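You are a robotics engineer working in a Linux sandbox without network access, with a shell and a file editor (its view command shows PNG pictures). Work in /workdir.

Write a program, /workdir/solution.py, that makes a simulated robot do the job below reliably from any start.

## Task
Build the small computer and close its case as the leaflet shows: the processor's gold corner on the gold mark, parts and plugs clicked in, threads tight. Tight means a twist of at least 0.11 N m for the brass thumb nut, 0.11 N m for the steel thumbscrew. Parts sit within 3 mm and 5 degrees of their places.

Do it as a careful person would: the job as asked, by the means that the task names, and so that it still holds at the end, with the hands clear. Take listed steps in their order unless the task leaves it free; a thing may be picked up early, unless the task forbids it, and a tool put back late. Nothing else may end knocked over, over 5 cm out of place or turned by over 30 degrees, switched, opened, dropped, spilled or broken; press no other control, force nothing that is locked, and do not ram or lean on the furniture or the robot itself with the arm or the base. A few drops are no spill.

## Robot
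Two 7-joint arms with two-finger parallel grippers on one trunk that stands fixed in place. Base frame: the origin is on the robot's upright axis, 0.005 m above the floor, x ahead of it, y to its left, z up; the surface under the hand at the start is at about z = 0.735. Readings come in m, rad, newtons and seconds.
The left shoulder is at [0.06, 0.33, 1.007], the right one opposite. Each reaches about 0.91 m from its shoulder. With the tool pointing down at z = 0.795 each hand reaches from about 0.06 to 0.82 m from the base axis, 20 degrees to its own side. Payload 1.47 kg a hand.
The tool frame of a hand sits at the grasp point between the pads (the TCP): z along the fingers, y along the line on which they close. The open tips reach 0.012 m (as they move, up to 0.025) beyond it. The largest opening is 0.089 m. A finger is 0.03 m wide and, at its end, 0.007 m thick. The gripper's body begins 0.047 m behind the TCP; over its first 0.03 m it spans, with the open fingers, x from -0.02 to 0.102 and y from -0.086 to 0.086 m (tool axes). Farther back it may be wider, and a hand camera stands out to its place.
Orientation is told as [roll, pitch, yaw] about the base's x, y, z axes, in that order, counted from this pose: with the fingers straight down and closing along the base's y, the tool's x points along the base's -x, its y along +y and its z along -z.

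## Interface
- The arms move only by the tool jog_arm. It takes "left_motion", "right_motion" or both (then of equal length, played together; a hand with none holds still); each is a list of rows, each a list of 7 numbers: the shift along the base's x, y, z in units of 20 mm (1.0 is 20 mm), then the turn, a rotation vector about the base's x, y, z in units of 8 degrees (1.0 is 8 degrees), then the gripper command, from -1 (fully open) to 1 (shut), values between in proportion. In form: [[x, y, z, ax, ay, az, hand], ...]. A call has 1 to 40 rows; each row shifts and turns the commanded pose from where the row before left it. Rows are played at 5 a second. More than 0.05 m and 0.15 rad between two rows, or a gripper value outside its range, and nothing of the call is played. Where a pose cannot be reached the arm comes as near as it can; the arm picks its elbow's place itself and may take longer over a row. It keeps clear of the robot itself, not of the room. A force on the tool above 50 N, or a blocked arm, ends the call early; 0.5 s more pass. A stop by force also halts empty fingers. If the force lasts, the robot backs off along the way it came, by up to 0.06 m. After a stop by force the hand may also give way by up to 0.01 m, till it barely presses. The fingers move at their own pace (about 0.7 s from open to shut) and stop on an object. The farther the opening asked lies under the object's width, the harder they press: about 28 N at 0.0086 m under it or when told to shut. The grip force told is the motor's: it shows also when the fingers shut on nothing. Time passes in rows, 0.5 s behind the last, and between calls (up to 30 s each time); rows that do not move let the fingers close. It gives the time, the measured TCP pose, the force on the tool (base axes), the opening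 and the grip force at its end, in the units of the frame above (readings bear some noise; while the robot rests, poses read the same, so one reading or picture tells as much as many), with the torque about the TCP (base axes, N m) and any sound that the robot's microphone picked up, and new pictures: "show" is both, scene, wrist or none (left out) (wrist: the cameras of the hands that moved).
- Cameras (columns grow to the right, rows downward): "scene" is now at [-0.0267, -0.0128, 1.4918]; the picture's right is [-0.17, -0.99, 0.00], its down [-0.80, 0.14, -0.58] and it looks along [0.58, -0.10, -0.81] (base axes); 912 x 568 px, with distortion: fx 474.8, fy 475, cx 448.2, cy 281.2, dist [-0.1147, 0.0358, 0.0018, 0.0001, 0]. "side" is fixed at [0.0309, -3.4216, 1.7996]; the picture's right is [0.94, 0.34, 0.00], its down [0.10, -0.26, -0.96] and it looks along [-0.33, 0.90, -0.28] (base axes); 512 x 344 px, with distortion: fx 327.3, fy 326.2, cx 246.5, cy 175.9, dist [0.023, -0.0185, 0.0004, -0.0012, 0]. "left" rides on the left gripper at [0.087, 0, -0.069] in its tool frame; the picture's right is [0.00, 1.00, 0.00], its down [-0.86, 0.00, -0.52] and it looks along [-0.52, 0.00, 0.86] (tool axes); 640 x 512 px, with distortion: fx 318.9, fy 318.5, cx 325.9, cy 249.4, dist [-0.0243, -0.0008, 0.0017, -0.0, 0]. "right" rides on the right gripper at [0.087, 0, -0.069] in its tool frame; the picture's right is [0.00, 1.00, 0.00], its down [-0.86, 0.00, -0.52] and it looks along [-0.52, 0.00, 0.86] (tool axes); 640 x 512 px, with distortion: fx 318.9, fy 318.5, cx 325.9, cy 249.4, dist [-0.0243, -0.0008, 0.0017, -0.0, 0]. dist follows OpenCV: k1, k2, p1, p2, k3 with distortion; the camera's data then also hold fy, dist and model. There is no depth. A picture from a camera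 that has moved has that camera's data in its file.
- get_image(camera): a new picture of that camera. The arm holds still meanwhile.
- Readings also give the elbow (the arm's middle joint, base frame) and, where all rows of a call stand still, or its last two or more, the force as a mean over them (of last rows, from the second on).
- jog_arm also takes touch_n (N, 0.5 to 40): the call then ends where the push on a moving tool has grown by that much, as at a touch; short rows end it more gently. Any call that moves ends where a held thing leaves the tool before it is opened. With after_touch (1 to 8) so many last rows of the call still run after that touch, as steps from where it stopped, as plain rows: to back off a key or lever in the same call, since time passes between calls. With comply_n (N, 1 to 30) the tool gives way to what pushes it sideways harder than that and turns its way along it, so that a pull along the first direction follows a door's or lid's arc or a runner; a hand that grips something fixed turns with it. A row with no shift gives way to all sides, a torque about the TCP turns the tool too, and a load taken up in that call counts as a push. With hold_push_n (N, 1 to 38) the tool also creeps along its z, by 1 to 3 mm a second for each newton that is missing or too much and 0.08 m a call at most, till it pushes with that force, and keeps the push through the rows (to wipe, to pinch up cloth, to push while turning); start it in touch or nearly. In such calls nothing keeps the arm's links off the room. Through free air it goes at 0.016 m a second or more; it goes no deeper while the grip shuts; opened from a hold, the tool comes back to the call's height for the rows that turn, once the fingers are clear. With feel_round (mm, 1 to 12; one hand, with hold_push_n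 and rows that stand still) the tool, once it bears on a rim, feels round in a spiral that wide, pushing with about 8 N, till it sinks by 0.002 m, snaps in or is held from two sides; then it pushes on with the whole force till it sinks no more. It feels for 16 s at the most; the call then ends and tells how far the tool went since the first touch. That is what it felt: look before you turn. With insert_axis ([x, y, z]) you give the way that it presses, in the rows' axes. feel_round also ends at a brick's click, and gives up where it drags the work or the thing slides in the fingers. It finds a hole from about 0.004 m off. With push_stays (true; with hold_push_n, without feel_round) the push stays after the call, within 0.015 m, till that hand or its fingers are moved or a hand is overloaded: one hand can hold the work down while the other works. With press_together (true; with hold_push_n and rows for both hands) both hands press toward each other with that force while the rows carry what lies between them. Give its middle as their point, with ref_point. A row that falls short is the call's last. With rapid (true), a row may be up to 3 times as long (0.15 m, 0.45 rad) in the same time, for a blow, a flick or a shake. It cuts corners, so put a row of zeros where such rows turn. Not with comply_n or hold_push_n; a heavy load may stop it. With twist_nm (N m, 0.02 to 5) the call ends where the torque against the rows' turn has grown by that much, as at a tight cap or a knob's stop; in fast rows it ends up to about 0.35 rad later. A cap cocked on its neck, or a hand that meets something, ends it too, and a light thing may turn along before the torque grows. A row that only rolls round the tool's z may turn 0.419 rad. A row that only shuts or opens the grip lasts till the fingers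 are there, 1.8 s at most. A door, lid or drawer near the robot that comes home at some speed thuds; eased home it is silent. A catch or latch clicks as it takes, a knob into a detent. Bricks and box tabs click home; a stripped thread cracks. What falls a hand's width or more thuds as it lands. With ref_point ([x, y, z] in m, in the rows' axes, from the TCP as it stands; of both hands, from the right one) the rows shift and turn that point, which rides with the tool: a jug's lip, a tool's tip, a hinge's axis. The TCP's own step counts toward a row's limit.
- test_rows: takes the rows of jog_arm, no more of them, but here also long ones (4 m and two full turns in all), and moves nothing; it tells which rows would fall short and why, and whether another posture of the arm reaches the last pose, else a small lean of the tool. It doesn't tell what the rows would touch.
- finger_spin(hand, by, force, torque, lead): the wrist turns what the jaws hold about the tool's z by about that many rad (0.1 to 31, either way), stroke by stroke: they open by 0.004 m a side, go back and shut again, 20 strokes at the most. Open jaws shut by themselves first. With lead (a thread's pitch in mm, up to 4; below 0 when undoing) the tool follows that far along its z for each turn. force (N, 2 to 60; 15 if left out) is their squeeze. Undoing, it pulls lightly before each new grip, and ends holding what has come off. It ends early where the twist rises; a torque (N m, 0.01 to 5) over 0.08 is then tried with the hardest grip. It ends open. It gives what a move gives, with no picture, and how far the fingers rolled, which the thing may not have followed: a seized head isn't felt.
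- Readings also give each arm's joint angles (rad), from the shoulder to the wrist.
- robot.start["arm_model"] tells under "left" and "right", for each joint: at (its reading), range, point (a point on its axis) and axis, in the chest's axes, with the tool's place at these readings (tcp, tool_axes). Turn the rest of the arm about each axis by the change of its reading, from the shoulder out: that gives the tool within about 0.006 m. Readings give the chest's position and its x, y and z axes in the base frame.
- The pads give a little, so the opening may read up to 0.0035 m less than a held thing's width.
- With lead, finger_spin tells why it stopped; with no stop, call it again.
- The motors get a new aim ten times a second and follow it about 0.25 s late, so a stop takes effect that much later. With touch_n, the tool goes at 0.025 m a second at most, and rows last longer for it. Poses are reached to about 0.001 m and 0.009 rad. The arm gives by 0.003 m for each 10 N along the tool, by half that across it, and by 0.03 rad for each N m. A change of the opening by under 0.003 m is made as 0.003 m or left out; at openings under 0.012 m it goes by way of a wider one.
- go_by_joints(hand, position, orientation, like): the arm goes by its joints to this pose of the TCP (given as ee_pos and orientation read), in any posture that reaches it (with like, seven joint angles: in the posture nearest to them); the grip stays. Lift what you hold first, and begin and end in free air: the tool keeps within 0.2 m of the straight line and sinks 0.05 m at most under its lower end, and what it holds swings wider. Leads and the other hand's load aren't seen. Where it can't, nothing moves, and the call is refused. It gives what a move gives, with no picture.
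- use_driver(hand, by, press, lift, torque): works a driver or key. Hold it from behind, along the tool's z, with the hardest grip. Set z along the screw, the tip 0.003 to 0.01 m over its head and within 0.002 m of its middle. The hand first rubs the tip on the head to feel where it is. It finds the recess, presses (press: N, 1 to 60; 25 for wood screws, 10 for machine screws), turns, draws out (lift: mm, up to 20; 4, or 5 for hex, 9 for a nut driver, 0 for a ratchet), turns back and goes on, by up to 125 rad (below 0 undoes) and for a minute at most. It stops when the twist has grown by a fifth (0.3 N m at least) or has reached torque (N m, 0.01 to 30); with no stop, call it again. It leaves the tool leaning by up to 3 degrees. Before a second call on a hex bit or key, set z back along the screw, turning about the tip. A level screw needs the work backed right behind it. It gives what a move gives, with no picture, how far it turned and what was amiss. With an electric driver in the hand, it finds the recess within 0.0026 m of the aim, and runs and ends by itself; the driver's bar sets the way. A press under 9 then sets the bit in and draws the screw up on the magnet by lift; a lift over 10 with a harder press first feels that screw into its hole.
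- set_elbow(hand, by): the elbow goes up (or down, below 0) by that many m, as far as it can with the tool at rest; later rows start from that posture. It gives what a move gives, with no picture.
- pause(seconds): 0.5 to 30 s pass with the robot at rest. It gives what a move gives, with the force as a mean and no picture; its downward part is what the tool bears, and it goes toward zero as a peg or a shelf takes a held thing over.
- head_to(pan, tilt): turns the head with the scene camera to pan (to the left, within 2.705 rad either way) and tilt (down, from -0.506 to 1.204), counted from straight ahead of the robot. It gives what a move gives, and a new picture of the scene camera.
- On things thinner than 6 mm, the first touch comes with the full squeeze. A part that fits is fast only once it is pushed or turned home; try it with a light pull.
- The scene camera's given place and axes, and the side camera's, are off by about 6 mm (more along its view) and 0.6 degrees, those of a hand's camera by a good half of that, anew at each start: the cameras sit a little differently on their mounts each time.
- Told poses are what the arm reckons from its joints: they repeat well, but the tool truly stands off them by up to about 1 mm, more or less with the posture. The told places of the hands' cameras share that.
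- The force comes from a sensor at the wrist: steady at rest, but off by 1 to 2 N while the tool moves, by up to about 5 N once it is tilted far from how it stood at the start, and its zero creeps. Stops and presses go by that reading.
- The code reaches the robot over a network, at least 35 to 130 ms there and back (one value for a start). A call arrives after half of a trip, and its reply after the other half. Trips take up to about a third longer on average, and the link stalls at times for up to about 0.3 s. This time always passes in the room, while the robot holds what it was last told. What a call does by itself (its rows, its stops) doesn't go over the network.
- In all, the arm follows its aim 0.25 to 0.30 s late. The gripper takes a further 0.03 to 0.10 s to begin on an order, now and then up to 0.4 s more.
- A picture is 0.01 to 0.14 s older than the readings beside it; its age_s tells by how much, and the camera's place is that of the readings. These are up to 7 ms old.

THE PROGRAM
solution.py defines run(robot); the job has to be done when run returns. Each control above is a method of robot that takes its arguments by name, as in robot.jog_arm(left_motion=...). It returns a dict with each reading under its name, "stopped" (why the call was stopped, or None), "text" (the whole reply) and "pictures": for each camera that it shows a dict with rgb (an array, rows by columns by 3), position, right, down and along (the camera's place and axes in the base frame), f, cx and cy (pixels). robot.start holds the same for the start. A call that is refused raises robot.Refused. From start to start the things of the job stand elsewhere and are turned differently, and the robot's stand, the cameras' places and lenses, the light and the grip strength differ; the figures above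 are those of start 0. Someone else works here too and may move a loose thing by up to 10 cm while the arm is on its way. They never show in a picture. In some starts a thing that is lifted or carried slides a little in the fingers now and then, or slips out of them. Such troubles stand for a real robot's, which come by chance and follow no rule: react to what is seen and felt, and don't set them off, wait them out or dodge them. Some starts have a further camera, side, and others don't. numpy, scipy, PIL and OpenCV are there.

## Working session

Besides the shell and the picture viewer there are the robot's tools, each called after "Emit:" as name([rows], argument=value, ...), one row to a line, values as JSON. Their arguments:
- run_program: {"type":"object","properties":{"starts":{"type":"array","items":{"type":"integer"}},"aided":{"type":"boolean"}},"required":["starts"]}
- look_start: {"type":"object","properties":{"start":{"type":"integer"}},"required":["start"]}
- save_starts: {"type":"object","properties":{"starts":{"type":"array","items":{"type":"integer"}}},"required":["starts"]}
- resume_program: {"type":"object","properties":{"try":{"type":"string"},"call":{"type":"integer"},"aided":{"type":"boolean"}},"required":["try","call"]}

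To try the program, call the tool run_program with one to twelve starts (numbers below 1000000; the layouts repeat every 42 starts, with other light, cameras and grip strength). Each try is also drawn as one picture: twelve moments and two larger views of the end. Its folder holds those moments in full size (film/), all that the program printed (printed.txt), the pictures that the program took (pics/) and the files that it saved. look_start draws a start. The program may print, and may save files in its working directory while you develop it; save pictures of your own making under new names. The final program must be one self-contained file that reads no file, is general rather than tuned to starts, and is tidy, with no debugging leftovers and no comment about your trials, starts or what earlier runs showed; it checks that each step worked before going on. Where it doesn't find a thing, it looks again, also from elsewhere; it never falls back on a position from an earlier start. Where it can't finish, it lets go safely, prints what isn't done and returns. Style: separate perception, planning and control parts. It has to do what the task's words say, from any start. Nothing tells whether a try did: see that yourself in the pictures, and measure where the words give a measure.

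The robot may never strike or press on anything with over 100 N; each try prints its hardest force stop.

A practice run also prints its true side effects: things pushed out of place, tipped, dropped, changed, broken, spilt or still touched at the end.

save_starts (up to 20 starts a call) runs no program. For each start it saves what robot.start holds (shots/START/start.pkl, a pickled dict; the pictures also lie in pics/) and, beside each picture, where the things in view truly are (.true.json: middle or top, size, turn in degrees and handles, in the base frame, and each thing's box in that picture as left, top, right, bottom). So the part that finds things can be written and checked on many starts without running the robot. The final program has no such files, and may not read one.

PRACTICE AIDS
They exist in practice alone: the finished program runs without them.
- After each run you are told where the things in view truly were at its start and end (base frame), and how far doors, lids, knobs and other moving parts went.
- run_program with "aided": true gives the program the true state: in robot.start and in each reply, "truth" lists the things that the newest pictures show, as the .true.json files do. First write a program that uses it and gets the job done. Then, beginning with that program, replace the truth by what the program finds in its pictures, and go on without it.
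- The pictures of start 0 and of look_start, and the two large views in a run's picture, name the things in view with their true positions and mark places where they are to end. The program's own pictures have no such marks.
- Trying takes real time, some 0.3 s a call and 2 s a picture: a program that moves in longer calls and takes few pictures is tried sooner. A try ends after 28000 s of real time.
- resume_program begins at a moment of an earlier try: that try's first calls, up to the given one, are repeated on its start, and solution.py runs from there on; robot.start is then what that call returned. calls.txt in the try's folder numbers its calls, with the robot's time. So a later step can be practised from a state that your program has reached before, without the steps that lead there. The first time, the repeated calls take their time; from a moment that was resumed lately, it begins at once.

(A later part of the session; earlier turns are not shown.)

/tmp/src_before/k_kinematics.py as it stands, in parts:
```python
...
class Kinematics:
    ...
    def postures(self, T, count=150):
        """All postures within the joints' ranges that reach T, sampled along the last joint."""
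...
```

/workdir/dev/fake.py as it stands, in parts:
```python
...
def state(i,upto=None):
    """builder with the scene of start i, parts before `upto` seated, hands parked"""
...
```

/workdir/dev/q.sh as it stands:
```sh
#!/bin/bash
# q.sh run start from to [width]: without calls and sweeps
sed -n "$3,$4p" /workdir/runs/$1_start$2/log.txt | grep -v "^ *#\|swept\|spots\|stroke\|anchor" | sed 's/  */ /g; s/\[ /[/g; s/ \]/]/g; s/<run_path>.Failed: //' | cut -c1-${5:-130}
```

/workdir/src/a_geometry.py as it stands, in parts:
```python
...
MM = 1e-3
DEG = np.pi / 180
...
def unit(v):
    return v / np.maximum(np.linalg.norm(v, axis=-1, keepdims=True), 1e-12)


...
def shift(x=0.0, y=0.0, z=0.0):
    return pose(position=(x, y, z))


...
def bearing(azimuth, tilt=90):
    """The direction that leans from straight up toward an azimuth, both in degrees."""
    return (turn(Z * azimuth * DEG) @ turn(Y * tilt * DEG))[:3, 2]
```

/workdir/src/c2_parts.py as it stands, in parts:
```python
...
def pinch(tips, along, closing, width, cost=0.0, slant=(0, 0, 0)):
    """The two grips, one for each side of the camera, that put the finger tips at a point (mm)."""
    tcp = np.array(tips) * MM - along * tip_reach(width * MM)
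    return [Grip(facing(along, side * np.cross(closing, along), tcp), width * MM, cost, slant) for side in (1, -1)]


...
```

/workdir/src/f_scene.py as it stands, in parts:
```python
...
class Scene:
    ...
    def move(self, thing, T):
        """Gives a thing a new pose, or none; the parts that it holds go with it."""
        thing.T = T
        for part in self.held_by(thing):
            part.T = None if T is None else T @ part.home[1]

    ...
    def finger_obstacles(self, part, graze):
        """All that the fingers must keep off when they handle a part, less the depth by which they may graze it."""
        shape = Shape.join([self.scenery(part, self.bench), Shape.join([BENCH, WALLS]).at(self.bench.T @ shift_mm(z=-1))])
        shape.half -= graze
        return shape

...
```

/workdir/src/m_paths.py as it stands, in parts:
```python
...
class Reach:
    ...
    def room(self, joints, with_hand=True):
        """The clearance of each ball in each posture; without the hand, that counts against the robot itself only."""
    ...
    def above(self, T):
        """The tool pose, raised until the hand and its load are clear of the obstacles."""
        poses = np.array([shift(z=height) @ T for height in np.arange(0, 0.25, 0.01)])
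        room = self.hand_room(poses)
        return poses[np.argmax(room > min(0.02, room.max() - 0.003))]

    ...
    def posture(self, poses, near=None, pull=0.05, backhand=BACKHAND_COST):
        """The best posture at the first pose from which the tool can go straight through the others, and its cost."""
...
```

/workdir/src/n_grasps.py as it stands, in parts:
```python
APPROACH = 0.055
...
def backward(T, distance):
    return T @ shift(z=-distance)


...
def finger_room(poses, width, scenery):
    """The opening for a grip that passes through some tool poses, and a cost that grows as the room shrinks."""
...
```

View /tmp/m.png

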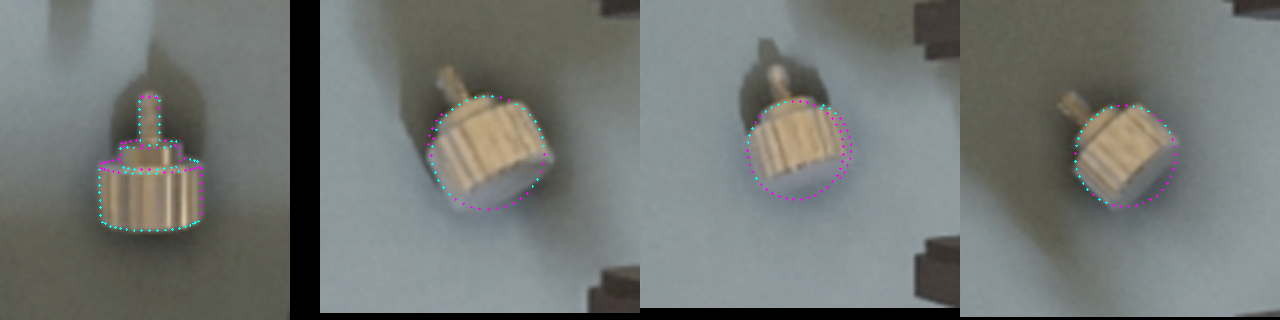

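```bash
cd /workdir && cat src/f_scene.py
```

```text
BENCH_HEIGHT = 0.738
BENCH_BY_CASE = shift_mm(-242, 645)
LEAST_MERIT, SURE_MERIT = 0.25, 0.42


class Scene:
    """Where the things are, as far as the pictures have shown."""

    def __init__(self, parts):
        self.case, self.bench, self.leaflet, self.tray = (Thing(*named) for named in (
            ("case", CASE), ("bench", BENCH), ("leaflet", LEAFLET), ("tray", TRAY)))
        self.card_rack, self.disk_rack = Thing("card holder", CARD_RACK), Thing("disk holder", DISK_RACK)
        self.parts, self.hood = parts, next(part for part in parts if part.shape is HOOD)
        self.things = [self.case, self.bench, self.leaflet, self.tray, self.card_rack, self.disk_rack, *parts]

    @property
    def level(self):
        return self.case.T[2, 3]

    def scenery(self, *without):
        return Shape.join([FLOOR] + [thing.placed for thing in self.things if thing.T is not None and thing not in without])

    def held_by(self, thing):
        return [part for part in self.parts if part.home and part.home[0] == thing.name]

    def holder_of(self, part):
        return next((thing for thing in self.things if part in self.held_by(thing)), None)

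    def loose_parts(self):
        return [part for part in self.parts if part.T is not None and not part.home and part is not self.hood]

    def is_behind_case(self, part):
        x, y, _ = apply(inverse(self.case.T) @ part.T, part.middle)
        return x > 0.118 and abs(y) < 0.2

    def nearest_place(self, part):
        """Of the poses in the case that seat a part, the one nearest to how it stands."""
        return min((part.seat @ twin for twin in part.twins), key=lambda place: gap(self.case.T @ place, part.T)[1])

    def is_in_place(self, part, distance=0.002, angle=3 * DEG):
        return np.all(np.less(gap(self.case.T @ self.nearest_place(part), part.T), (distance + part.size / 100, angle)))

    def laden(self, thing):
        """The shape of a thing with the parts that it holds, and the scenery round them."""
        held = self.held_by(thing)
        return Shape.join([thing.shape, *(part.shape.at(part.home[1]) for part in held)]), self.scenery(thing, *held)

    def move(self, thing, T):
        """Gives a thing a new pose, or none; the parts that it holds go with it."""
        thing.T = T
        for part in self.held_by(thing):
            part.T = None if T is None else T @ part.home[1]

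    def obstacles(self, *without):
        """Coarse boxes for the arms to keep off; until the case is found, room for any layout."""
        if self.case.T is None:
            walls = [WALLS[:1].at(flat_pose(x, 0.5, 0.7, yaw * DEG)) for x, yaw in ((0.1, 16), (0.65, -16))]
            return Shape.join([TRUNK, *walls, Shape.of(box((150, 2000), 3000, (0, 900), GREY), box((720, 2000), 3000, (0, 1010), GREY))])
        boxes = [TRUNK, WALLS.at(self.bench.T), CASE_BULK.at(self.case.T)]
        if self.hood.T is None or self.disk_rack.T is None:
            boxes.append(BENCH.at(self.bench.T @ shift(z=0.16)))
        return Shape.join(boxes + [thing.bulk.at(thing.T) for thing in self.things[1:] if thing.T is not None and thing not in without
                                   and (thing.T[2, 3] < self.level + 0.06 or thing is self.hood)])

    def finger_obstacles(self, part, graze):
        """All that the fingers must keep off when they handle a part, less the depth by which they may graze it."""
        shape = Shape.join([self.scenery(part, self.bench), Shape.join([BENCH, WALLS]).at(self.bench.T @ shift_mm(z=-1))])
        shape.half -= graze
        return shape

    def find_case(self, views):
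        """Finds the case roughly; the bench and the leaflet get a first place beside it."""
        ground = Shape.of(box(9000, 9000, (700, 725), BENCH_BLUE))
        T = sweep(CASE, shift(0.57, 0, BENCH_HEIGHT), 0.22, 30, views, ground)[1]
        fit = fit_shape(CASE, T, freedom(T, (7, 7, 9), (0.3, 0.3, 2)), clearest_views(views, CASE.at(T), ground, 1), ground, 5, 2)
        log("find_case", round(fit.support, 2), fit.count, pp(fit.T))  #DEV
        if fit.support > 0.4 and fit.count > 500:
            self.case.T = flat_pose(*fit.T[:3, 3], yaw_of(fit.T))
            self.bench.T, self.leaflet.T = self.case.T @ BENCH_BY_CASE, self.case.T @ shift(0.18, 0.33)
        return self.case.T is not None

    def calibrate(self, views, shifts, turns):
        """Fits the case in each view, then solves for its pose and for the errors of the cameras' mounts."""
        mounts = list({id(view.mount): view.mount for view in views}.values())
        ground = FLOOR.at(shift(z=self.level))
        ground.colour = BENCH.colour
        fits = [fit_shape(CASE, self.case.T, freedom(self.case.T, shifts, turns), [view], ground, 5, 2) for view in views]
        usable = [(view, fit) for view, fit in zip(views, fits) if fit.count > 300 and fit.support > 0.4]
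        arm_error = np.diag(np.repeat((0.35 * MM, 0.04 * DEG), 3) ** 2)
        weights = [np.linalg.cholesky(np.linalg.inv(9 * fit.covariance + arm_error)).T for _, fit in usable]

        def residuals(unknown):
            case, errors = twisted(self.case.T, unknown[:6]), unknown[6:].reshape(-1, 6)
            mount_of = {id(mount): twisted(np.eye(4), error) for mount, error in zip(mounts, errors)}
            apart = [case[2, :2] / (0.03 * DEG), (errors / np.repeat((8 * MM, 0.5 * DEG), 3)).ravel()]
            for (view, fit), weight in zip(usable, weights):
                seen = view.told @ mount_of[id(view.mount)] @ inverse(view.T) @ fit.T
                apart.append(weight @ twist_between(case, seen))
                if view.touch is not None:
                    apart.append((apply(inverse(seen), view.touch)[2:] - BOARD_TOP * MM) / (0.1 * MM))
            return np.concatenate(apart)

        solution = least_squares(residuals, np.zeros(6 + 6 * len(mounts)), loss="soft_l1", x_scale=MM)
        log("calibrate", len(usable), np.array([f.support for f in fits]), "touch", np.array([apply(inverse(f.T), v.touch)[2] * 1e3 - 16 for v, f in usable if v.touch is not None]), "rms", np.sqrt(np.mean(solution.fun ** 2)).round(2), solution.x * 1e3)  #DEV
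        change = twisted(self.case.T, solution.x[:6]) @ inverse(self.case.T)
        for thing in self.things:
            thing.T = None if thing.T is None else change @ thing.T
        for mount, error in zip(mounts, solution.x[6:].reshape(-1, 6)):
            mount[:] = twisted(np.eye(4), error)
        return all(sum(view.mount is mount for view, _ in usable) >= 4 for mount in mounts)

    def fit(self, thing, guess, free, views, tries=1, trace=None):
        shape, scenery = self.laden(thing)
        views = clearest_views(views, shape.at(guess), scenery)
        fit = fit_shape(shape, guess, free, views, scenery, min(1.6 + 35 * thing.size, 6), tries)
        fit.colour = colour_agreement(shape.at(fit.T), views, scenery)
        fit.presence = trace.presence(fit.T) if trace else 0
        fit.doubts = sum(gap(T, fit.T)[0] < 0.006 for T in thing.misses) + 5 * (scenery.distance(apply(fit.T, thing.middle)) < -MM)
        return fit

    def anchor(self, views):
        """For each view, the correction that puts the case in its place: the arm's error. Follows the case if it has slid."""
        def fit_each():
            shape = Shape.join([CASE, HOOD.at(self.hood.home[1])]) if self.hood.seated else CASE
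            scenery = self.scenery(self.case, self.hood.seated and self.hood)
            fits = [fit_shape(shape, self.case.T, freedom(self.case.T, 1.3, 0.18), [view], scenery, 5) for view in views]
            log("    anchor", *("%.2f %d %s" % (fit.support, fit.count, tw(self.case.T, fit.T)) for fit in fits))  #DEV
            return fits, max(fits, key=lambda fit: fit.count)

        fits, widest = fit_each()
        if widest.count > 150 and widest.support < 0.4:
            found = self.search(self.case, [self.case.T], 0.11, 30, views)
            if found.support > widest.support + 0.08:
                self.move(self.case, flat_pose(*found.T[:2, 3], self.level, yaw_of(found.T)))
                fits, widest = fit_each()
        good = [fit.count > 80 and fit.support > 0.3 for fit in fits]
        drift = sum(twist_between(self.case.T, fit.T) * usable for fit, usable in zip(fits, good)) / 4
        self.move(self.case, twisted(self.case.T, drift * (1, 1, 0, 0, 0, 1)))
        return [self.case.T @ inverse(fit.T) if usable else np.eye(4) for fit, usable in zip(fits, good)]

    def follow(self, thing, views, shifts, turns, frame=None, further=4):
        """Fits a thing near where it is thought to be, or further off if it is not there; tells its support, or 0 if it is not seen."""
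        frame = shift(*apply(thing.T, thing.middle)) if frame is None else frame
        free = freedom(thing.T, shifts, turns, frame)
        near, far = self.fit(thing, thing.T, free, views), self.fit(thing, thing.T, (free.T * further).T, views, 3)
        fit = max(near, far, key=lambda fit: fit.support * np.sqrt(max(near.count, far.count))
                  - 0.17 * np.linalg.norm(twist_between(thing.T, fit.T) @ np.linalg.pinv(free)))
        log("    follow", thing.name, "near %.2f far %.2f c %.2f n %d" % (near.support, far.support, fit.colour, fit.count), "moved", tw(frame, fit.T @ inverse(thing.T) @ frame))  #DEV
        note_fit(self, thing, fit, views)  #DEV
        seen = (fit.support - 0.18) * np.sqrt(fit.count) > 1.2 and (fit.colour > 0.1 or fit.support > 0.45)
        if seen:
            self.move(thing, fit.T)
        return fit.support * seen

    def follow_held(self, part, views, pads):
        """Fits a part between the pads of a hand. If two views do not show it there, it may have swung far round between them."""
        support = self.follow(part, views, (1, 0.4, 1), (0.5, 2, 0.5), pads)
        if support < 0.3 and len(views) > 1:
            swung = (pads @ turn(Y * angle * DEG) @ inverse(pads) @ part.T for angle in (-50, -30, -10, 10, 30, 50))
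            best = max((self.fit(part, T, freedom(T, (3, 0.5, 3), (0.5, 6, 0.5), pads), views, 3) for T in swung), key=lambda fit: fit.support)
            log("    swung %.2f" % best.support, tw(pads, best.T @ inverse(part.T) @ pads))  #DEV
            if best.support > 0.42:
                part.T = best.T

    def is_perched(self, thing, T):
        """Whether a loose thing would lie on or lean against something other than the bench."""
        return thing.shape.at(T).corners()[:, 2].min() > self.level + 0.003 or thing.slant(T, thing.rests) > 10 * DEG

    def follow_resting(self, part, views):
        """Fits a part that rests on something, after the holder that it stands in; tells its support."""
        holder = self.holder_of(part)
        if holder not in (None, self.case) and not self.follow(holder, views, (1, 1, 0), (0, 0, 0.4)):
            return 0
        height, tilt = (0.7, 0.8) if not holder and self.is_perched(part, part.T) else (0.3, 0.1)
        return self.follow(part, views, (1.5, 1.5, height), (tilt, tilt, 0.05 / part.size), further=(4, 4, 1, 1, 1, 4))

    def settle(self, part, views):
        """Lets a loose part tilt or rise, if that fits the views clearly better."""
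        frame = shift(*apply(part.T, part.middle))
        level, free = (self.fit(part, part.T, freedom(part.T, *play, frame), views, 3)
                       for play in (((2, 2, 0.1), (0, 0, 3)), (2, (4, 4, 3))))
        log("    settle", part.name, "%.2f %.2f" % (level.support, free.support), tw(part.T, level.T), tw(part.T, free.T))  #DEV
        part.T = free.T if free.support > level.support + 0.08 else level.T

    def orient(self, part, views, doubted=False):
        """Adds what the views show of a part's markings to the evidence on its way round, and takes the likeliest way."""
        if part.shape in MARKINGS:
            markings, scenery = MARKINGS[part.shape], self.scenery(part)
            views = clearest_views(views, part.placed, scenery, 12 if part.shape is FAN else 4)
            scores = [sum(markings.likeness(part.T @ way, view, scenery) for view in views) for way in markings.ways]
            part.evidence = np.add(part.evidence, scores) - doubted * markings.doubt * np.eye(len(scores))[0]
            log("    orient", part.name, np.array(scores), part.evidence)  #DEV
            best = markings.ways[part.evidence.argmax()]
            part.home, part.origin = (place and (place[0], place[1] @ best) for place in (part.home, part.origin))
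            self.relocate(part, part.T @ best)

    @staticmethod
    def relocate(part, T):
        """Gives a part a pose that may count its ways round otherwise. The evidence on them holds on if it has hardly moved."""
        kept = 0
        if part.shape in MARKINGS and part.T is not None:
            ways = MARKINGS[part.shape].ways
            gaps = np.array([[gap(T @ new, part.T @ old) for old in ways] for new in ways])
            order = gaps[..., 1].argmin(1)
            kept = np.broadcast_to(part.evidence, len(ways))[order] * np.all(gaps[0, order[0]] < (0.015, 0.4))
        part.T, part.evidence = T, kept

    def search(self, thing, guesses, reach, leeway, views, trace=None):
        """The best fit of a thing that rests near one of the guesses."""
        shape, scenery = self.laden(thing)
        found = sorted((sweep(shape, T, reach, leeway, views, scenery, trace) for T in guesses), key=lambda hit: -hit[0])
        log("  swept", [((apply(T, thing.middle)[:2] * 1e3).astype(int).tolist(), round(s, 2)) for s, T in found[:4]])  #DEV
        fits, play = [Fit(None)], 1.2 + 8 * thing.size
        for score, T in found[:8 if trace else 3 + len(found) // 12]:
            if score > 0.6 * found[0][0]:
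                height, tilt = (4, 7) if self.is_perched(thing, T) else (0.1, 0)
                free = freedom(T, (play, play, height), (tilt, tilt, 1.5 + 0.1 / thing.size), shift(*apply(T, thing.middle)))
                fits += [self.fit(thing, T @ way, free, views, 1, trace) for way in turns(1 + (thing is self.hood))]
        fits.sort(key=lambda fit: -fit.merit)
        log("search", thing.name, *("(%.2f s%.2f c%.2f p%.2f n%d %s)" % (f.merit, f.support, f.colour, f.presence, f.count, (apply(f.T, thing.middle) * 1e3).round()) for f in fits[:3] if f.T is not None))  #DEV
        return fits[0]

    def find_near(self, thing, guesses, leeway, views):
        """Finds a large thing within some 14 cm of a guess, by a finer search if need be; tells whether it was found."""
        fit = self.search(thing, guesses, 0.14, leeway, views)
        if fit.support < 0.35:
            tiles = [shift(x, y) @ T for T in guesses for x, y in itertools.product((-0.085, 0, 0.085), repeat=2)]
            fit = max(fit, self.search(thing, tiles, 0.045, leeway, views), key=lambda fit: fit.support)
        if fit.support > 0.22:
            self.move(thing, fit.T)
        return fit.support > 0.22

    def find_fixtures(self, views):
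        """Finds the bench, the leaflet, the hood and the holders, with the parts that stand in them."""
        self.move(self.case, self.case.T)
        self.bench.T, self.leaflet.T = self.case.T @ BENCH_BY_CASE, None
        self.bench.T = fit_shape(BENCH, self.bench.T, freedom(self.bench.T, (8, 8, 0), (0, 0, 0.3), self.case.T), views,
                                 Shape.join([self.scenery(self.bench), TRUNK]), 12).T
        return all([self.find_near(thing, [self.case.T @ shift(x, y) for x in xs], leeway, views) for thing, xs, y, leeway in (
            (self.hood, (-0.08, 0.04, 0.16), -0.43, 90), (self.leaflet, (0.22,), 0.33, 15), (self.tray, (-0.17,), 0.11, 15),
            (self.disk_rack, (-0.1,), 0.42, 60), (self.card_rack, (0.08,), 0.37, 45))])

    def bench_spots(self, part, views):
        """The places on the bench that have a part's colours."""
        hiding = Shape.join([TRUNK, self.scenery(part, self.bench)[1:]])
        height = part.shape.at(part.rests[0]).centre[:, 2].max()
        grid = apply(self.bench.T, np.dstack(np.broadcast_arrays(*np.ogrid[0:0.6:0.003, -1.24:-0.01:0.003], height)))
        return colour_spots(part.shape, np.median(part.bounds.half), grid, views, hiding, 10 if part.pitch else 6) - height * Z

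    def fit_at_home(self, part, views, trace):
        """The fit of a part in its holder, which is looked for first."""
        holder = self.holder_of(part)
        if not holder or holder is not self.case and not self.find_near(holder, [holder.T], 90, views):
            return Fit(None)
        T = holder.T @ part.home[1]
        fit = self.fit(part, T, freedom(T, 1.5, 1.5), views, 2, trace)
        log("  at home", part.name, "s%.2f c%.2f p%.2f n%d" % (fit.support, fit.colour, fit.presence, fit.count), tw(T, fit.T))  #DEV
        fit.support += -0.1 if holder is self.case else 0.1
        return fit

    def find(self, part, views, trace=None):
        """Finds a part in its holder, where its trace is, or else lying or leaning on the bench; tells the merit of the best fit."""
        def enter(fit, merit):
            ranked.append((merit, fit))
            ranked.sort(key=lambda entry: -entry[0])

        def weigh(guesses, odds=1.0):
            fit = self.search(part, guesses, 0.008 if trace else 0.8 * min(part.size, 0.025), 180, views, trace)
            enter(fit, odds * fit.merit)

        ranked, at_home = [], self.fit_at_home(part, views, trace)
        enter(at_home, 1.1 * at_home.merit + 0.04)
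        for T in part.misses[-1:]:
            unmoved = self.fit(part, T, freedom(T, 2, 3), views, 3, trace)
            enter(unmoved, 0.8 * unmoved.merit)
        if trace:
            weigh(trace.flat_poses())
            weigh(trace.tipped_poses(), 0.88)
        else:
            places = self.bench_spots(part, views)
            for count, rest in enumerate(part.rests):
                if count < 2 or ranked[0][0] < SURE_MERIT + 0.08:
                    weigh([shift(*place) @ rest for place in places])
            for _, fit in ranked[:3]:
                if fit.merit > 0.6 * LEAST_MERIT and ranked[0][0] < SURE_MERIT:
                    foot = shift(*apply(fit.T, part.middle)[:2], part.shape.at(fit.T).corners()[:, 2].min())
                    weigh([foot @ T for T in part.leanings()], 0.88)
        best = ranked[0][1]
        if best.merit > LEAST_MERIT:
            if best is at_home:
                part.T = best.T
            else:
                self.relocate(part, best.T)
                part.home = None
                self.settle(part, views)
            part.astray = best.merit < SURE_MERIT
            self.orient(part, views)
        return best.merit
```

```bash
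cd /workdir && grep -n "class Fit" -A22 src/d_vision.py; cat src/r_hand.py
```

```text
136:class Fit:
137-    """A fitted pose; support is the share of the expected edges that the pictures show in place."""
138-    T: np.ndarray
139-    support: float = 0.0
140-    count: int = 0
141-    covariance: np.ndarray = None
142-    colour: float = 0.0
143-    presence: float = 0.0
144-    doubts: int = 0
145-
146-    @property
147-    def merit(self):
148-        return self.support * (0.3 + self.colour) * (1 + 0.7 * self.presence) * min(1, self.count / 80) * 0.85 ** self.doubts
149-
150-
151-def search_edges(edges, T, free, tries):
152-    """The offsets (in units of the freedom, up to two) at which the edges best meet the pictures."""
153-    J = np.concatenate([e.jacobian(T) for e in edges]) @ free.T
154-    weight = np.concatenate([e.weight for e in edges])
155-    sway = np.sqrt(np.mean(J ** 2, 0))
156-    reach = float(np.clip(2.2 * np.linalg.norm(J, axis=1).max(), 4, 45))
157-    response = np.concatenate([e.response(reach) for e in edges])
158-    thin = slice(None, None, 1 + len(J) // 400)
# ======================================================================================
# Control: the hands, and the skills built from their moves
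# ======================================================================================

TOOL_DOWN = pose(np.diag([-1.0, 1.0, -1.0]))


def orientation_of(T):
    """A tool pose's roll, pitch and yaw as the robot counts them. Where they are not unique, any of them will do."""
    with warnings.catch_warnings():
        warnings.simplefilter("ignore")
        return Rotation.from_matrix((T @ TOOL_DOWN)[:3, :3]).as_euler("xyz")


class Failed(Exception):
    """A step did not work out."""


class Refusal(Failed):
    """The robot would not make a move."""


class Stuck(Exception):
    """A hand cannot get free, so the arms must not move any more."""


class Hand:
    """One arm with its gripper and camera. Both hands share the robot's latest readings."""

    def __init__(self, robot, side, readings):
        self.robot, self.side, self.readings = robot, side, readings
        chest = pose(Rotation.from_matrix(np.array(readings["chest axes"]).T).as_matrix(), readings["chest position"])
        self.kinematics = Kinematics(robot.start["arm_model"][side], chest)
        self.mount, self.error = np.eye(4), np.eye(4)
        self.aim, self.opening = self.T, self.width
        self.part, self.grip, self.fumbles = None, None, 0
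        self.clicked, self.trail = False, collections.deque(maxlen=8)

    def _reading(self, name):
        return np.array(self.readings[f"{self.side}_{name}"], float)

    @property
    def T(self):
        told = pose(Rotation.from_euler("xyz", self._reading("orientation")).as_matrix(), self._reading("ee_pos"))
        return self.error @ told @ TOOL_DOWN

    @property
    def joints(self):
        return self._reading("joint angles")

    @property
    def force(self):
        return self._reading("force")

    @property
    def width(self):
        return float(np.clip(self._reading("width"), 0, WIDEST))

    @property
    def load(self):
        """The box round the held part, in the tool's frame."""
        return self.part.bounds.at(inverse(self.grip.T)) if self.part else None

    @property
    def placed(self):
        return gripper_shape(self.width + bool(self.part) * MM).at(self.T)

    def correct(self, change):
        """Takes in by how much the tool truly stands off its reading; that holds until the arm swings elsewhere."""
        self.error, self.aim = rigid(change @ self.error), rigid(change @ self.aim)
        if self.part:
            self.part.T = self.T @ inverse(self.grip.T)

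    def _call(self, control, aim=None, **arguments):
        """Runs a control. The robot goes on from `aim`, or from where the tool is if the call ended early."""
        try:
            reply = getattr(self.robot, control)(**arguments)
        except self.robot.Refused as refusal:
            log("REFUSED", self.side, control, self.joints, {k: np.array(v) for k, v in arguments.items()}, self.readings["left_joint angles"], self.readings["right_joint angles"])  #DEV
            raise Refusal(f"the robot refused a move: {refusal}") from refusal
        self.readings.update(reply)
        reply["short"] = bool(reply["stopped"]) or any("out of reach" in name for name in reply)
        self.aim = self.T if aim is None or reply["short"] else aim
        if self.part:
            self.part.T = self.T @ inverse(self.grip.T)
        heard = str(reply.get("heard"))
        self.clicked = heard.rfind("snap") > heard.rfind("pop") or self.clicked and "pop" not in heard
        log_call(self, control, aim, arguments, reply)  #DEV
        if self.part and self.width < 0.5 * MM:
            self.part.astray, self.part = True, None
            raise Failed("it slipped out of the fingers")
        if self.part and self.width < self.grip.width - 6 * MM:
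            self.grip, self.fumbles = Grip(self.grip.T, self.width), np.inf
            raise Failed("it has twisted in the fingers")
        return reply

    def jog(self, targets, pace=0.2, rest=1, **options):
        """Moves straight through the poses at a pace in m/s, then rests for some rows."""
        grip, rows, before = float(np.clip(1 - self.opening / (WIDEST / 2), -1, 1)), [], self.aim
        for T in targets:
            step = step_between(before, T)
            count = int(np.ceil(max(np.linalg.norm(step[:3]) / (0.2 * pace), np.linalg.norm(step[3:]) / 0.12, 1e-6)))
            rows += [[*(step / count / np.repeat((0.02, 8 * DEG), 3)).tolist(), grip]] * count
            before = T
        rows += [[0.0] * 6 + [grip]] * rest
        for first in range(0, len(rows), 40):
            reply = self._call("jog_arm", before, **{f"{self.side}_motion": rows[first:first + 40]}, **options)
            if reply["short"]:
                break
        return reply

    def glide(self, *targets, **options):
        """Moves straight through free air."""
        if self.jog(targets, **options)["short"]:
            raise Failed(f"the {self.side} hand was stopped on its way")

    def swing(self, *route, halvings=4):
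        """Goes through postures by the joints. With a load the robot refuses some wide swings; those are made in halves."""
        for joints in route:
            self.correct(inverse(self.error))
            start, T = self.joints, self.kinematics.forward(joints)[0][0]
            try:
                if self._call("go_by_joints", T, hand=self.side, position=T[:3, 3].tolist(),
                              orientation=orientation_of(T).tolist(), like=joints.tolist())["short"]:
                    raise Failed(f"the {self.side} arm was stopped on its way")
                self.trail.append(start)
            except Refusal:
                if not halvings:
                    raise
                self.swing((start + joints) / 2, joints, halvings=halvings - 1)

    def touch(self, step, force, pace):
        """Goes on by a step, up to a touch; tells whether there was one."""
        return self.jog([shift(*step) @ self.aim], pace, touch_n=force)["short"]

    def loaded(self, T, force):
        """The aim at which the springy arm stands at a pose with that much more force on the tool."""
        return stepped(T, -self.kinematics.give(self.joints) @ force)

    def wiggle(self, T, radius):
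        """Circles round a pose, out to a radius and back, while pressing down lightly."""
        ways = [min(1, 3 * share, 3 - 3 * share) * bearing(1080 * share) for share in np.linspace(0, 1, 25)]
        self.jog([self.loaded(shift(*radius * way) @ T, 3.5 * Z - 1.5 * way) for way in ways], rest=2)

    def bear_down(self, force, zero):
        """Presses straight down with about that force."""
        self.jog([self.loaded(self.aim, force * Z + zero - self.force)], pace=0.02, rest=2)

    def ease(self):
        """Takes all force off without moving."""
        self.jog([self.T], pace=0.04, rest=2)

    def set_opening(self, opening):
        if abs(opening - self.opening) > MM:
            self.opening = opening
            self.jog([])

    def let_go(self, opening):
        self.part = None
        self.set_opening(opening)

    def look(self, partner):
        picture = self.robot.get_image(camera=self.side)["pictures"][self.side]
        view = View(picture, self.mount, Shape.join([self.placed, partner.placed]), self.joints)
        view.told = self.error @ view.told
        save_view(view, self)  #DEV
        return view
```

```bash
cd /workdir && cat > dev/t_far.py <<'E'
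exec(open('/workdir/dev/lab.py').read())
B,S,P,hood=state(89,'hood')
S.move(S.case,S.case.T@shift(x=-0.03))
screw=S.parts[-2]
h=B.hands[1]
for closed in (0,1):
  if closed: hood.T=S.case.T@hood.seat; hood.seated=True; hood.home=('case',hood.seat)
  for xy in ((.891,-.109),(.92,-.073),(.90,0.0),(.94,-0.15)):
    print('closed',closed,xy)
    reach=P.reach(h,P.parked[B.hands[0]],screw); sc=S.finger_obstacles(screw,0)
    for lean in (20,26,33,40,47,55,63):
        row=[]
        for az in (-30,-15,0,15,30,45,60):
            best=np.inf
            along=-bearing(180+az,lean)
            for g in pinch(np.array((*xy,S.level+0.004+0.0155*np.sin(lean*DEG)))/MM,along,unit(np.cross(Z,along)),18):
                T=g.T
                o,c=finger_room([T,backward(T,.02),backward(T,APPROACH)],g.width,sc)
                if np.isfinite(c): c+=reach.posture([reach.above(backward(T,APPROACH)),T])[1]
                else: c=99
                best=min(best,c)
            row.append(best)
        print('  ',lean,np.array(row))
E
OMP_NUM_THREADS=1 python3 dev/t_far.py 2>&1 | grep -v "^ #"
```

```text
Traceback (most recent call last):
  File "/workdir/dev/t_far.py", line 2, in <module>
    B,S,P,hood=state(89,'hood')
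               ^^^^^
NameError: name 'state' is not defined
```

```bash
cd /workdir && sed -i "1a exec(open('/workdir/dev/fake.py').read())" dev/t_far.py && OMP_NUM_THREADS=1 python3 dev/t_far.py 2>&1 | grep -v "^ #"
```

```text
      #1 t=2.5 L go_  p [ 400.  340. 1130.] err [0. 0. 0.] F [0. 0. 0.] w 88.8   q [-0.48 -0.47  0.32  2.    0.14  1.6  -0.18]
      #2 t=5.0 R go_  p [ 400. -430. 1130.] err [0. 0. 0.] F [0. 0. 0.] w 88.8   q [-0.22 -0.39 -0.05  1.96 -0.02  1.57 -0.27]
closed 0 (0.891, -0.109)
   20 [inf inf inf inf inf inf inf]
   26 [inf inf inf inf inf inf inf]
   33 [inf inf inf inf inf inf inf]
   40 [inf 99. 99. inf inf inf inf]
   47 [99. 99. 99. 99. inf inf 99.]
   55 [99 99 99 99 99 99 99]
   63 [99 99 99 99 99 99 99]
closed 0 (0.92, -0.073)
   20 [inf inf inf inf inf inf inf]
   26 [99. inf inf inf inf inf inf]
   33 [99. inf inf inf inf inf inf]
   40 [99. inf inf inf inf inf inf]
   47 [99. inf inf inf inf inf inf]
   55 [99 99 99 99 99 99 99]
   63 [99 99 99 99 99 99 99]
closed 0 (0.9, 0.0)
   20 [99 99 99 99 99 99 99]
   26 [99 99 99 99 99 99 99]
   33 [99 99 99 99 99 99 99]
   40 [99 99 99 99 99 99 99]
   47 [99 99 99 99 99 99 99]
   55 [99 99 99 99 99 99 99]
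   63 [99 99 99 99 99 99 99]
closed 0 (0.94, -0.15)
   20 [inf inf inf inf inf inf 99.]
   26 [inf inf inf inf inf inf 99.]
   33 [inf inf inf inf inf 99. 99.]
   40 [inf inf inf inf inf 99. 99.]
   47 [inf inf inf inf inf 99. 99.]
   55 [99 99 99 99 99 99 99]
   63 [99 99 99 99 99 99 99]
closed 1 (0.891, -0.109)
   20 [inf inf inf inf inf inf inf]
   26 [inf inf inf inf inf inf inf]
   33 [inf inf inf inf inf inf inf]
   40 [inf 99. 99. inf inf inf inf]
   47 [99. 99. 99. 99. inf inf inf]
   55 [99 99 99 99 99 99 99]
   63 [99 99 99 99 99 99 99]
closed 1 (0.92, -0.073)
   20 [inf inf inf inf inf inf inf]
   26 [99. inf inf inf inf inf inf]
   33 [99. inf inf inf inf inf inf]
   40 [99. inf inf inf inf inf inf]
   47 [99. inf inf inf inf inf inf]
   55 [99 99 99 99 99 99 99]
   63 [99 99 99 99 99 99 99]
closed 1 (0.9, 0.0)
   20 [99 99 99 99 99 99 99]
   26 [99 99 99 99 99 99 99]
   33 [99 99 99 99 99 99 99]
   40 [99 99 99 99 99 99 99]
   47 [99 99 99 99 99 99 99]
   55 [99 99 99 99 99 99 99]
   63 [99 99 99 99 99 99 99]
closed 1 (0.94, -0.15)
   20 [inf inf inf inf inf inf inf]
   26 [inf inf inf inf inf inf inf]
   33 [inf inf inf inf inf inf inf]
   40 [inf inf inf inf inf inf inf]
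   47 [inf inf inf inf inf inf inf]
   55 [99 99 99 99 99 99 99]
   63 [99 99 99 99 99 99 99]
```

```bash
cd /workdir && cat > dev/t_far2.py <<'E'
exec(open('/workdir/dev/lab.py').read())
exec(open('/workdir/dev/fake.py').read())
B,S,P,hood=state(89,'hood')
S.move(S.case,S.case.T@shift(x=-0.03))
screw=S.parts[-2]
h=B.hands[1]
print(h.kinematics.low,h.kinematics.high)
for xy in ((.891,-.109),(.92,-.073)):
    reach=P.reach(h,P.parked[B.hands[0]],screw); sc=S.finger_obstacles(screw,0)
    for lean in (20,26,33,40,47,55,63):
        row=[]
        for az in (-15,0,15,30,45,60):
            along=-bearing(180+az,lean); n=0; rm=-99; mg=0
            for g in pinch(np.array((*xy,S.level+0.004+0.0155*np.sin(lean*DEG)))/MM,along,unit(np.cross(Z,along)),18):
                Q=h.kinematics.postures(g.T); n=max(n,len(Q))
                if len(Q): rm=max(rm,reach.room(Q,False).min(1).max()*1e3); mg=max(mg,Q[:,3].max())
            row.append('%3d %4.0f %.2f|'%(n,rm,mg))
        print('  ',lean,*row)
E
OMP_NUM_THREADS=1 python3 dev/t_far2.py 2>&1 | grep -v " #"; sed -n 85,115p src/c1_shapes.py
```

```text
[-3.05 -2.02 -3.05 -0.05 -3.05 -1.66 -3.05] [3.05 2.06 3.05 2.85 3.05 3.11 3.05]
   20   0  -99 0.00|   0  -99 0.00|   0  -99 0.00|   0  -99 0.00|   0  -99 0.00|   0  -99 0.00|
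   26   0  -99 0.00|   0  -99 0.00|   0  -99 0.00|   0  -99 0.00|   0  -99 0.00|   0  -99 0.00|
   33   0  -99 0.00|   0  -99 0.00|   0  -99 0.00|   0  -99 0.00|   0  -99 0.00|   0  -99 0.00|
   40   0  -99 0.00|  54   -3 0.75|  65   -4 0.82|  52    3 0.75|   0  -99 0.00|   0  -99 0.00|
   47  56  -12 0.70|  84  -22 0.93|  82  -23 0.98|  74  -13 0.93|  49   -6 0.69|   0  -99 0.00|
   55  63  -18 0.86| 118  -29 1.03| 111  -22 1.05| 100  -22 1.02|  68  -19 0.86|   0  -99 0.00|
   63  84  -29 0.93| 174  -30 1.06| 335  -36 1.04| 173  -33 1.06|  83  -30 0.93|   0  -99 0.00|
   20   0  -99 0.00|   0  -99 0.00|   0  -99 0.00|   0  -99 0.00|   0  -99 0.00|   0  -99 0.00|
   26   0  -99 0.00|   0  -99 0.00|   0  -99 0.00|   0  -99 0.00|   0  -99 0.00|   0  -99 0.00|
   33   0  -99 0.00|   0  -99 0.00|   0  -99 0.00|   0  -99 0.00|   0  -99 0.00|   0  -99 0.00|
   40   0  -99 0.00|   0  -99 0.00|   0  -99 0.00|   0  -99 0.00|   0  -99 0.00|   0  -99 0.00|
   47   0  -99 0.00|   0  -99 0.00|   0  -99 0.00|   0  -99 0.00|   0  -99 0.00|   0  -99 0.00|
   55   0  -99 0.00|   0  -99 0.00|   0  -99 0.00|   0  -99 0.00|   0  -99 0.00|   0  -99 0.00|
   63   0  -99 0.00|   0  -99 0.00|   0  -99 0.00|   0  -99 0.00|   0  -99 0.00|   0  -99 0.00|
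    vents = [spot(x, y, 118.3, 5) for x in np.linspace(-64, 44, 13) for y in np.linspace(88, 142, 7)]
    return Shape.of(sheets, handle, *vents), Shape.of(box(236, 346, (0, 118.3), DARK), handle)


STUD_PLACES, SCREW_PLACES = ((41, 54), (-47, 54)), ((104, 80), (104, -76))
BAY_PLACES = ((-32.1, -122.8), (-62.1, -122.8), (-92.1, -122.8))
BOARD_TOP, TRAY_TOP, NUT_HOLES, SCREW_HOLES = 16, 17, (-117, -162), (-207, -252)

CASE, TRAY, CARD_RACK, FAN = case_shape(), tray_shape(), card_rack_shape(), fan_shape()
HOOD, HOOD_BULK = hood_shapes()
CASE_BULK = Shape.of(box(235, (-172, 175), (0, 50), GREY), box((83, 117), (-168, 172), (0, 122), GREY),
                     box((-40, 83), (-165, -50), (0, 85), GREY))
BENCH = Shape.of(box((0, 710), (-1247, 0), (-30, 0), BENCH_BLUE))
WALLS = Shape.of(box(4000, (22, 500), (-700, 1500), WHITE), box((720, 1200), 4000, (-700, 1500), WHITE))
TRUNK = Shape.of(box((-100, 200), 940, (700, 745), DARK), box((-160, 0), 150, (700, 1560), DARK))
LEAFLET = Shape.of(moved(turn(Y * 30 * DEG), box((0, 2), 420, (0, 297), WHITE)),
                   *(box((x, 150), 420, (0, 1.7 * x), GREY, sharp=False) for x in (25, 60, 100)))
FLOOR = Shape.of(box(9000, 9000, (-20, 0), (150, 140, 115), sharp=False))
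DISK_RACK = Shape.of(box(116, 90, (0, 4), GREY), *(well(span(x, 8), span(0, 71.2), (4, 29.4), 2.7, GREY) for x in (-40, 0, 40)))
PROCESSOR = Shape.of(box(40, 40, (0, 1.9), CARD_GREEN), box(37, 37, (1.9, 4.8), (185, 182, 185)))
COOLER = Shape.of(box(58, 57, (3, 25.5), ZINC), box(58, 58, (25.5, 39.8), BLACK), box(36, 36, (0, 3), ORANGE, sharp=False),
                  box(106, 16, (1.5, 3.2), STEEL), spot(44, 0, 3.2, 5), spot(-44, 0, 3.2, 5), spot(0, 0, 39.8, 22, DARK))
HEAT_SINK = Shape.of(box(32, 32, (0, 4), COPPER), *(box(32, span(y, 1.4), (4, 19.7), COPPER) for y in np.linspace(-15.3, 15.3, 8)))
NUT = Shape.of(rod(0, 0, (0, 38.6), 8, BRASS), thumb_head(38.6, 48, 48.8, BRASS))
SCREW = Shape.of(rod(0, 0, (0, 8.3), 3.5, NICKEL), rod(0, 0, (8.3, 12), 10.5, NICKEL), thumb_head(12, 21.5, 22, NICKEL))
CELL = Shape.of(moved(shift_mm(z=10) @ turn(Y * np.pi / 2), rod(0, 0, 3.2, 20, STEEL)))
MEMORY = Shape.of(box(133, 1.4, (0, 31.5), BOARD_GREEN), box(124, 6.8, (8, 34), BLUE))
SOUND_CARD, NETWORK_CARD = card_shape((140, 35, 35), BLACK, 21), card_shape(CARD_GREEN, STEEL, 35)
DISK = Shape.of(box(7, 70, (0, 100), DARK), box(7.1, 60, (27, 95.5), (175, 172, 165), hard=False))
POWER_PLUG = Shape.of(box(50, 9.2, (0, 7.2), BLACK), box(52, 10.6, (7.2, 29.3), DARK), rod(0, 0, (29.3, 37), 6.8, DARK))
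DATA_PLUG = Shape.of(box(14, 4.9, (0, 7.2), BLACK), box(15.7, 7.6, (7.2, 29.3), RED), rod(0, 0, (29.3, 34.5), 6, RED))
```

```bash
cd /workdir && dev/q.sh 027 91 20 404 170 | grep -v "^search \(rear\|front\|left\|right\|cooler\|heat\|case\|hood\|leaf\|disk\|card\)" | grep -v "settle \(rear\|front\|left\|right\|cooler\|heat\|case\)" | awk '/^search/{l=$0;next} {if(l){print l;l=""}; print}' | cut -c1-150 | head -90
```

```text
calibrate 18 [0.73 0.71 0.71 0.71 0.75 0.7 0.66 0.71 0.72 0.65 0.68 0.67 0.69 0.67 0.69 0.59 0.6 0.61] touch [] rms 0.7 [3.54 -1.08 1.37 0.08 0.14 3.0
search tray (0.77 s0.69 c0.82 p0.00 n1009 [375. -25. 755.])
calibrate 20 [0.74 0.71 0.71 0.71 0.75 0.7 0.66 0.71 0.72 0.64 0.68 0.71 0.7 0.68 0.7 0.64 0.68 0.67 0.58 0.59] touch [-0.49 0.26] rms 0.75 [0.17 -0.0
 orient case fan [1.78 1.7 1.79 1.86 -1.49 -1.49 -1.44 -1.42] [1.78 1.7 1.79 1.86 -1.49 -1.49 -1.44 -1.42]
 orient heat sink [316.54 -6.43 121.69 89.59] [316.54 -6.43 121.69 89.59]
 orient processor [6.16 0. 0. 0.] [6.16 0. 0. 0.]
PART processor cpu 72
 pick right 1 cost 0.05 width 38.0 open 55.9 [355.4 95.1 789.1 -180. 0. 9.5]
 follow tray near 0.53 far 0.53 c 0.75 n 386 moved [0.59 -0.13 -0. 0. -0. -0.03]
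 follow processor near 0.44 far 0.46 c 0.75 n 253 moved [0.01 0.06 -0.07 0. 0. -0.09]
 orient processor [0.79 0. 0. 0.] [6.94 0. 0. 0.]
 follow processor near 0.57 far 0.68 c 0.87 n 310 moved [-0.13 1.23 -1.01 4.35 -0.72 -0.27]
 orient processor [1.48 0. 0. 0.] [8.42 0. 0. 0.]
 set aside [719.8 -381.3 788.5 180. 0.1 9.4]
 trace [([717, -382], 0.41), ([360, 97], 0.19)]
search processor (0.94 s0.62 c0.73 p0.67 n562 [719. -382. 748.]) (0.77 s0.50 c0.75 p0.67 n505 [719. -382. 751.]) (0.24 s0.47 c0.05 p0.65 n354 [718. -3
 settle processor 0.58 0.62 [-0.01 -0.01 -0.03 0. 0. -0.01] [-0.09 0.02 -1.91 1.19 0.55 -0.38]
 orient processor [0. 0. 5.01 0.] [0. 0. 13.43 0.]
 pick right 2 cost 1.20 width 38.0 open 55.9 [718.8 -382.3 773.4 180. 0. 99.9]
 follow processor near 0.70 far 0.70 c 0.69 n 252 moved [0.75 0.69 0.01 0.02 0. -0.22]
 orient processor [5.48 0. 0. 0.] [18.91 0. 0. 0.]
FAILED the fingers missed it
PART processor cpu 81
 trace [([750, -376], 0.41), ([363, 100], 0.2)]
search processor (1.19 s0.68 c0.89 p0.67 n545 [753. -377. 750.]) (1.06 s0.60 c0.90 p0.67 n571 [753. -378. 751.]) (0.25 s0.53 c0.03 p0.67 n334 [753. -3
 settle processor 0.65 0.65 [0. 0. -0. 0. 0. 0.] [-0.1 -0.05 0. -0.9 2.13 -0.]
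 orient processor [0. 5.58 0. 0.] [0. 5.58 0. 0.]
 pick right 0 cost 2.07 width 38.0 open 55.9 [753.1 -377.6 773.5 -180. 0. -170.8]
 follow processor near 0.73 far 0.74 c 0.81 n 253 moved [-0.28 0.37 0.19 0. 0. -0.22]
 orient processor [5.43 0. 0. 0.] [11.01 0. 0. 0.]
FAILED the fingers missed it
PART processor cpu 89
 trace [([750, -358], 0.41), ([360, 97], 0.19)]
search processor (1.14 s0.66 c0.88 p0.67 n578 [750. -358. 749.]) (1.13 s0.65 c0.87 p0.67 n536 [750. -358. 750.]) (0.25 s0.52 c0.02 p0.67 n323 [750. -3
 settle processor 0.66 0.65 [0.01 0. -0.03 0. 0. -0.03] [-0.09 -0.01 -0.1 0.47 2.47 -0.02]
 orient processor [0. 0. 0. 5.47] [0. 0. 0. 5.47]
 pick right 3 cost 3.19 width 38.0 open 55.9 [750.3 -357.7 773.4 180. 0. -80.8]
 follow processor near 0.67 far 0.67 c 0.92 n 253 moved [0.08 -0.77 -0.13 -0.01 -0.01 0.03]
 orient processor [4.95 0. 0. 0.] [10.41 0. 0. 0.]
FAILED the fingers missed it
PART processor cpu 98
 trace [([738, -361], 0.41)]
search processor (0.59 s0.35 c0.85 p0.67 n433 [739. -361. 751.]) (0.43 s0.53 c0.92 p0.67 n289 [741. -362. 745.]) (0.17 s0.35 c0.03 p0.67 n331 [741. -3
 settle processor 0.53 0.59 [-0.05 -0.01 -0.04 0. 0. 0.06] [-0.27 0.48 -2.36 0.79 -0.79 -0.02]
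 orient processor [0. 0. 4.89 0.] [0. 0. 15.31 0.]
 pick right 1 cost 5.04 width 38.0 open 55.9 [739.5 -361.4 773.4 180. 0. 9.]
 follow processor near 0.73 far 0.73 c 0.93 n 252 moved [1.13 -0.24 0.15 -0.01 0.01 0.12]
 orient processor [2.51 0. 0. 0.] [17.82 0. 0. 0.]
FAILED the fingers missed it
PART processor cpu 105
 trace [([735, -337], 0.41)]
search processor (1.14 s0.67 c0.86 p0.67 n568 [736. -336. 749.]) (1.08 s0.62 c0.88 p0.67 n561 [736. -336. 751.]) (0.25 s0.51 c0.03 p0.67 n265 [738. -3
 settle processor 0.67 0.67 [0.01 -0. -0.02 0. 0. 0.02] [0.01 -0.05 -0.7 -1. -0.99 0.09]
 orient processor [0. 0. 5.6 0.] [0. 0. 5.6 0.]
 pick right 0 cost 6.11 width 38.0 open 55.9 [736.1 -336.4 773.4 -180. 0. -171.7]
 follow processor near 0.74 far 0.75 c 0.75 n 252 moved [-0.29 0.09 0.22 0. -0.01 -0.29]
 orient processor [5.31 0. 0. 0.] [10.92 0. 0. 0.]
FAILED the fingers missed it
PART processor cpu 112
 trace [([729, -304], 0.55)]
search processor (0.89 s0.50 c0.86 p0.77 n371 [733. -309. 747.]) (0.69 s0.41 c0.80 p0.78 n340 [732. -305. 746.]) (0.59 s0.35 c0.78 p0.79 n356 [732. -3
 settle processor 0.56 0.66 [0.01 -0. -0.03 0. 0. -0.01] [-0.47 -0.57 -2.73 -4.25 1.91 -0.21]
 orient processor [0. 0. 0. 5.4] [0. 0. 0. 5.4]
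 follow right thumbscrew near 0.44 far 0.45 c 0.87 n 147 moved [0.06 -0.09 -0.05 0. 0. -0.24]
 nudge right [733.4 -310. 773.7 180. 0. -36.9] [-27.02 -35.98 0.]
FAILED the fingers have no room to take the processor
PART processor cpu 122
 trace [([699, -340], 0.41), ([360, 97], 0.19)]
search processor (0.74 s0.57 c0.59 p0.67 n600 [705. -345. 748.]) (0.72 s0.54 c0.61 p0.67 n578 [704. -345. 751.]) (0.23 s0.43 c0.07 p0.66 n307 [704. -3
 settle processor 0.55 0.74 [-0.44 -0. -0.04 0. 0. -0.28] [0.13 0.41 -2.58 0.58 -1.34 -0.27]
 orient processor [0. 4.13 0. 0.] [0. 9.53 0. 0.]
 pick right 2 cost 7.23 width 38.0 open 55.9 [704.4 -345. 770.9 179.4 1.3 98.1]
 follow processor near 0.57 far 0.64 c 0.48 n 166 moved [0.32 0.42 0.43 -0.02 -0.01 0.51]
 orient processor [4.95 0. 0. 0.] [14.48 0. 0. 0.]
 seat cost 0.18 open 50.7 [531.3 31.3 795.8 -180. -0. 97.5]
 watch 
 follow processor near 0.62 far 0.62 c 0.38 n 371 moved [0.33 0.63 -1.62 0.63 0.78 -0.1]
 orient processor [8.62 0. 0. 0.] [23.1 0. 0. 0.]
 over seat [-0.35 -0.05 13.02 0.64 0.83 -0.18]
 down? [0.37 0.08 2.02 -0.05 0.2 -0.12]
 wiggled 0.6 [-0.47 -0.36 2.42 0.06 0.14 -0.06] [0.06 0.06 0.02]
 wiggled 1.2 [-0.25 -0.31 2.43 0.23 0.09 -0.12] [0.09 0.05 -0.04]
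 FELT processor [-0.29 -0.23 2.53 0.35 -0.26 -0.05]
 follow processor near 0.76 far 0.77 c 0.80 n 358 moved [-0.16 0.14 0.25 0.37 -0.77 0.06]
 orient processor [9.85 0. 0.55 0.] [32.95 0. 0.55 0.]
 RESULT processor [-0.1 0.17 0.25 0.26 -0.81 0.06]
PART cooler cpu 132
```

```bash
cd /workdir && OMP_NUM_THREADS=1 python3 dev/fits.py 027_start91 processor size=230 cols=6 pad=30; ls runs/027_start91 | grep "^f_.*processor" | tr '\n' ' '
```

```text
f_068_processor.pkl f_068_processor_holder.pkl f_076_processor.pkl f_115_processor.pkl f_154_processor.pkl f_192_processor.pkl f_220_processor.pkl f_248_processor.pkl f_279_processor.pkl f_316_processor.pkl f_329_processor.pkl f_339_processor.pkl 
```

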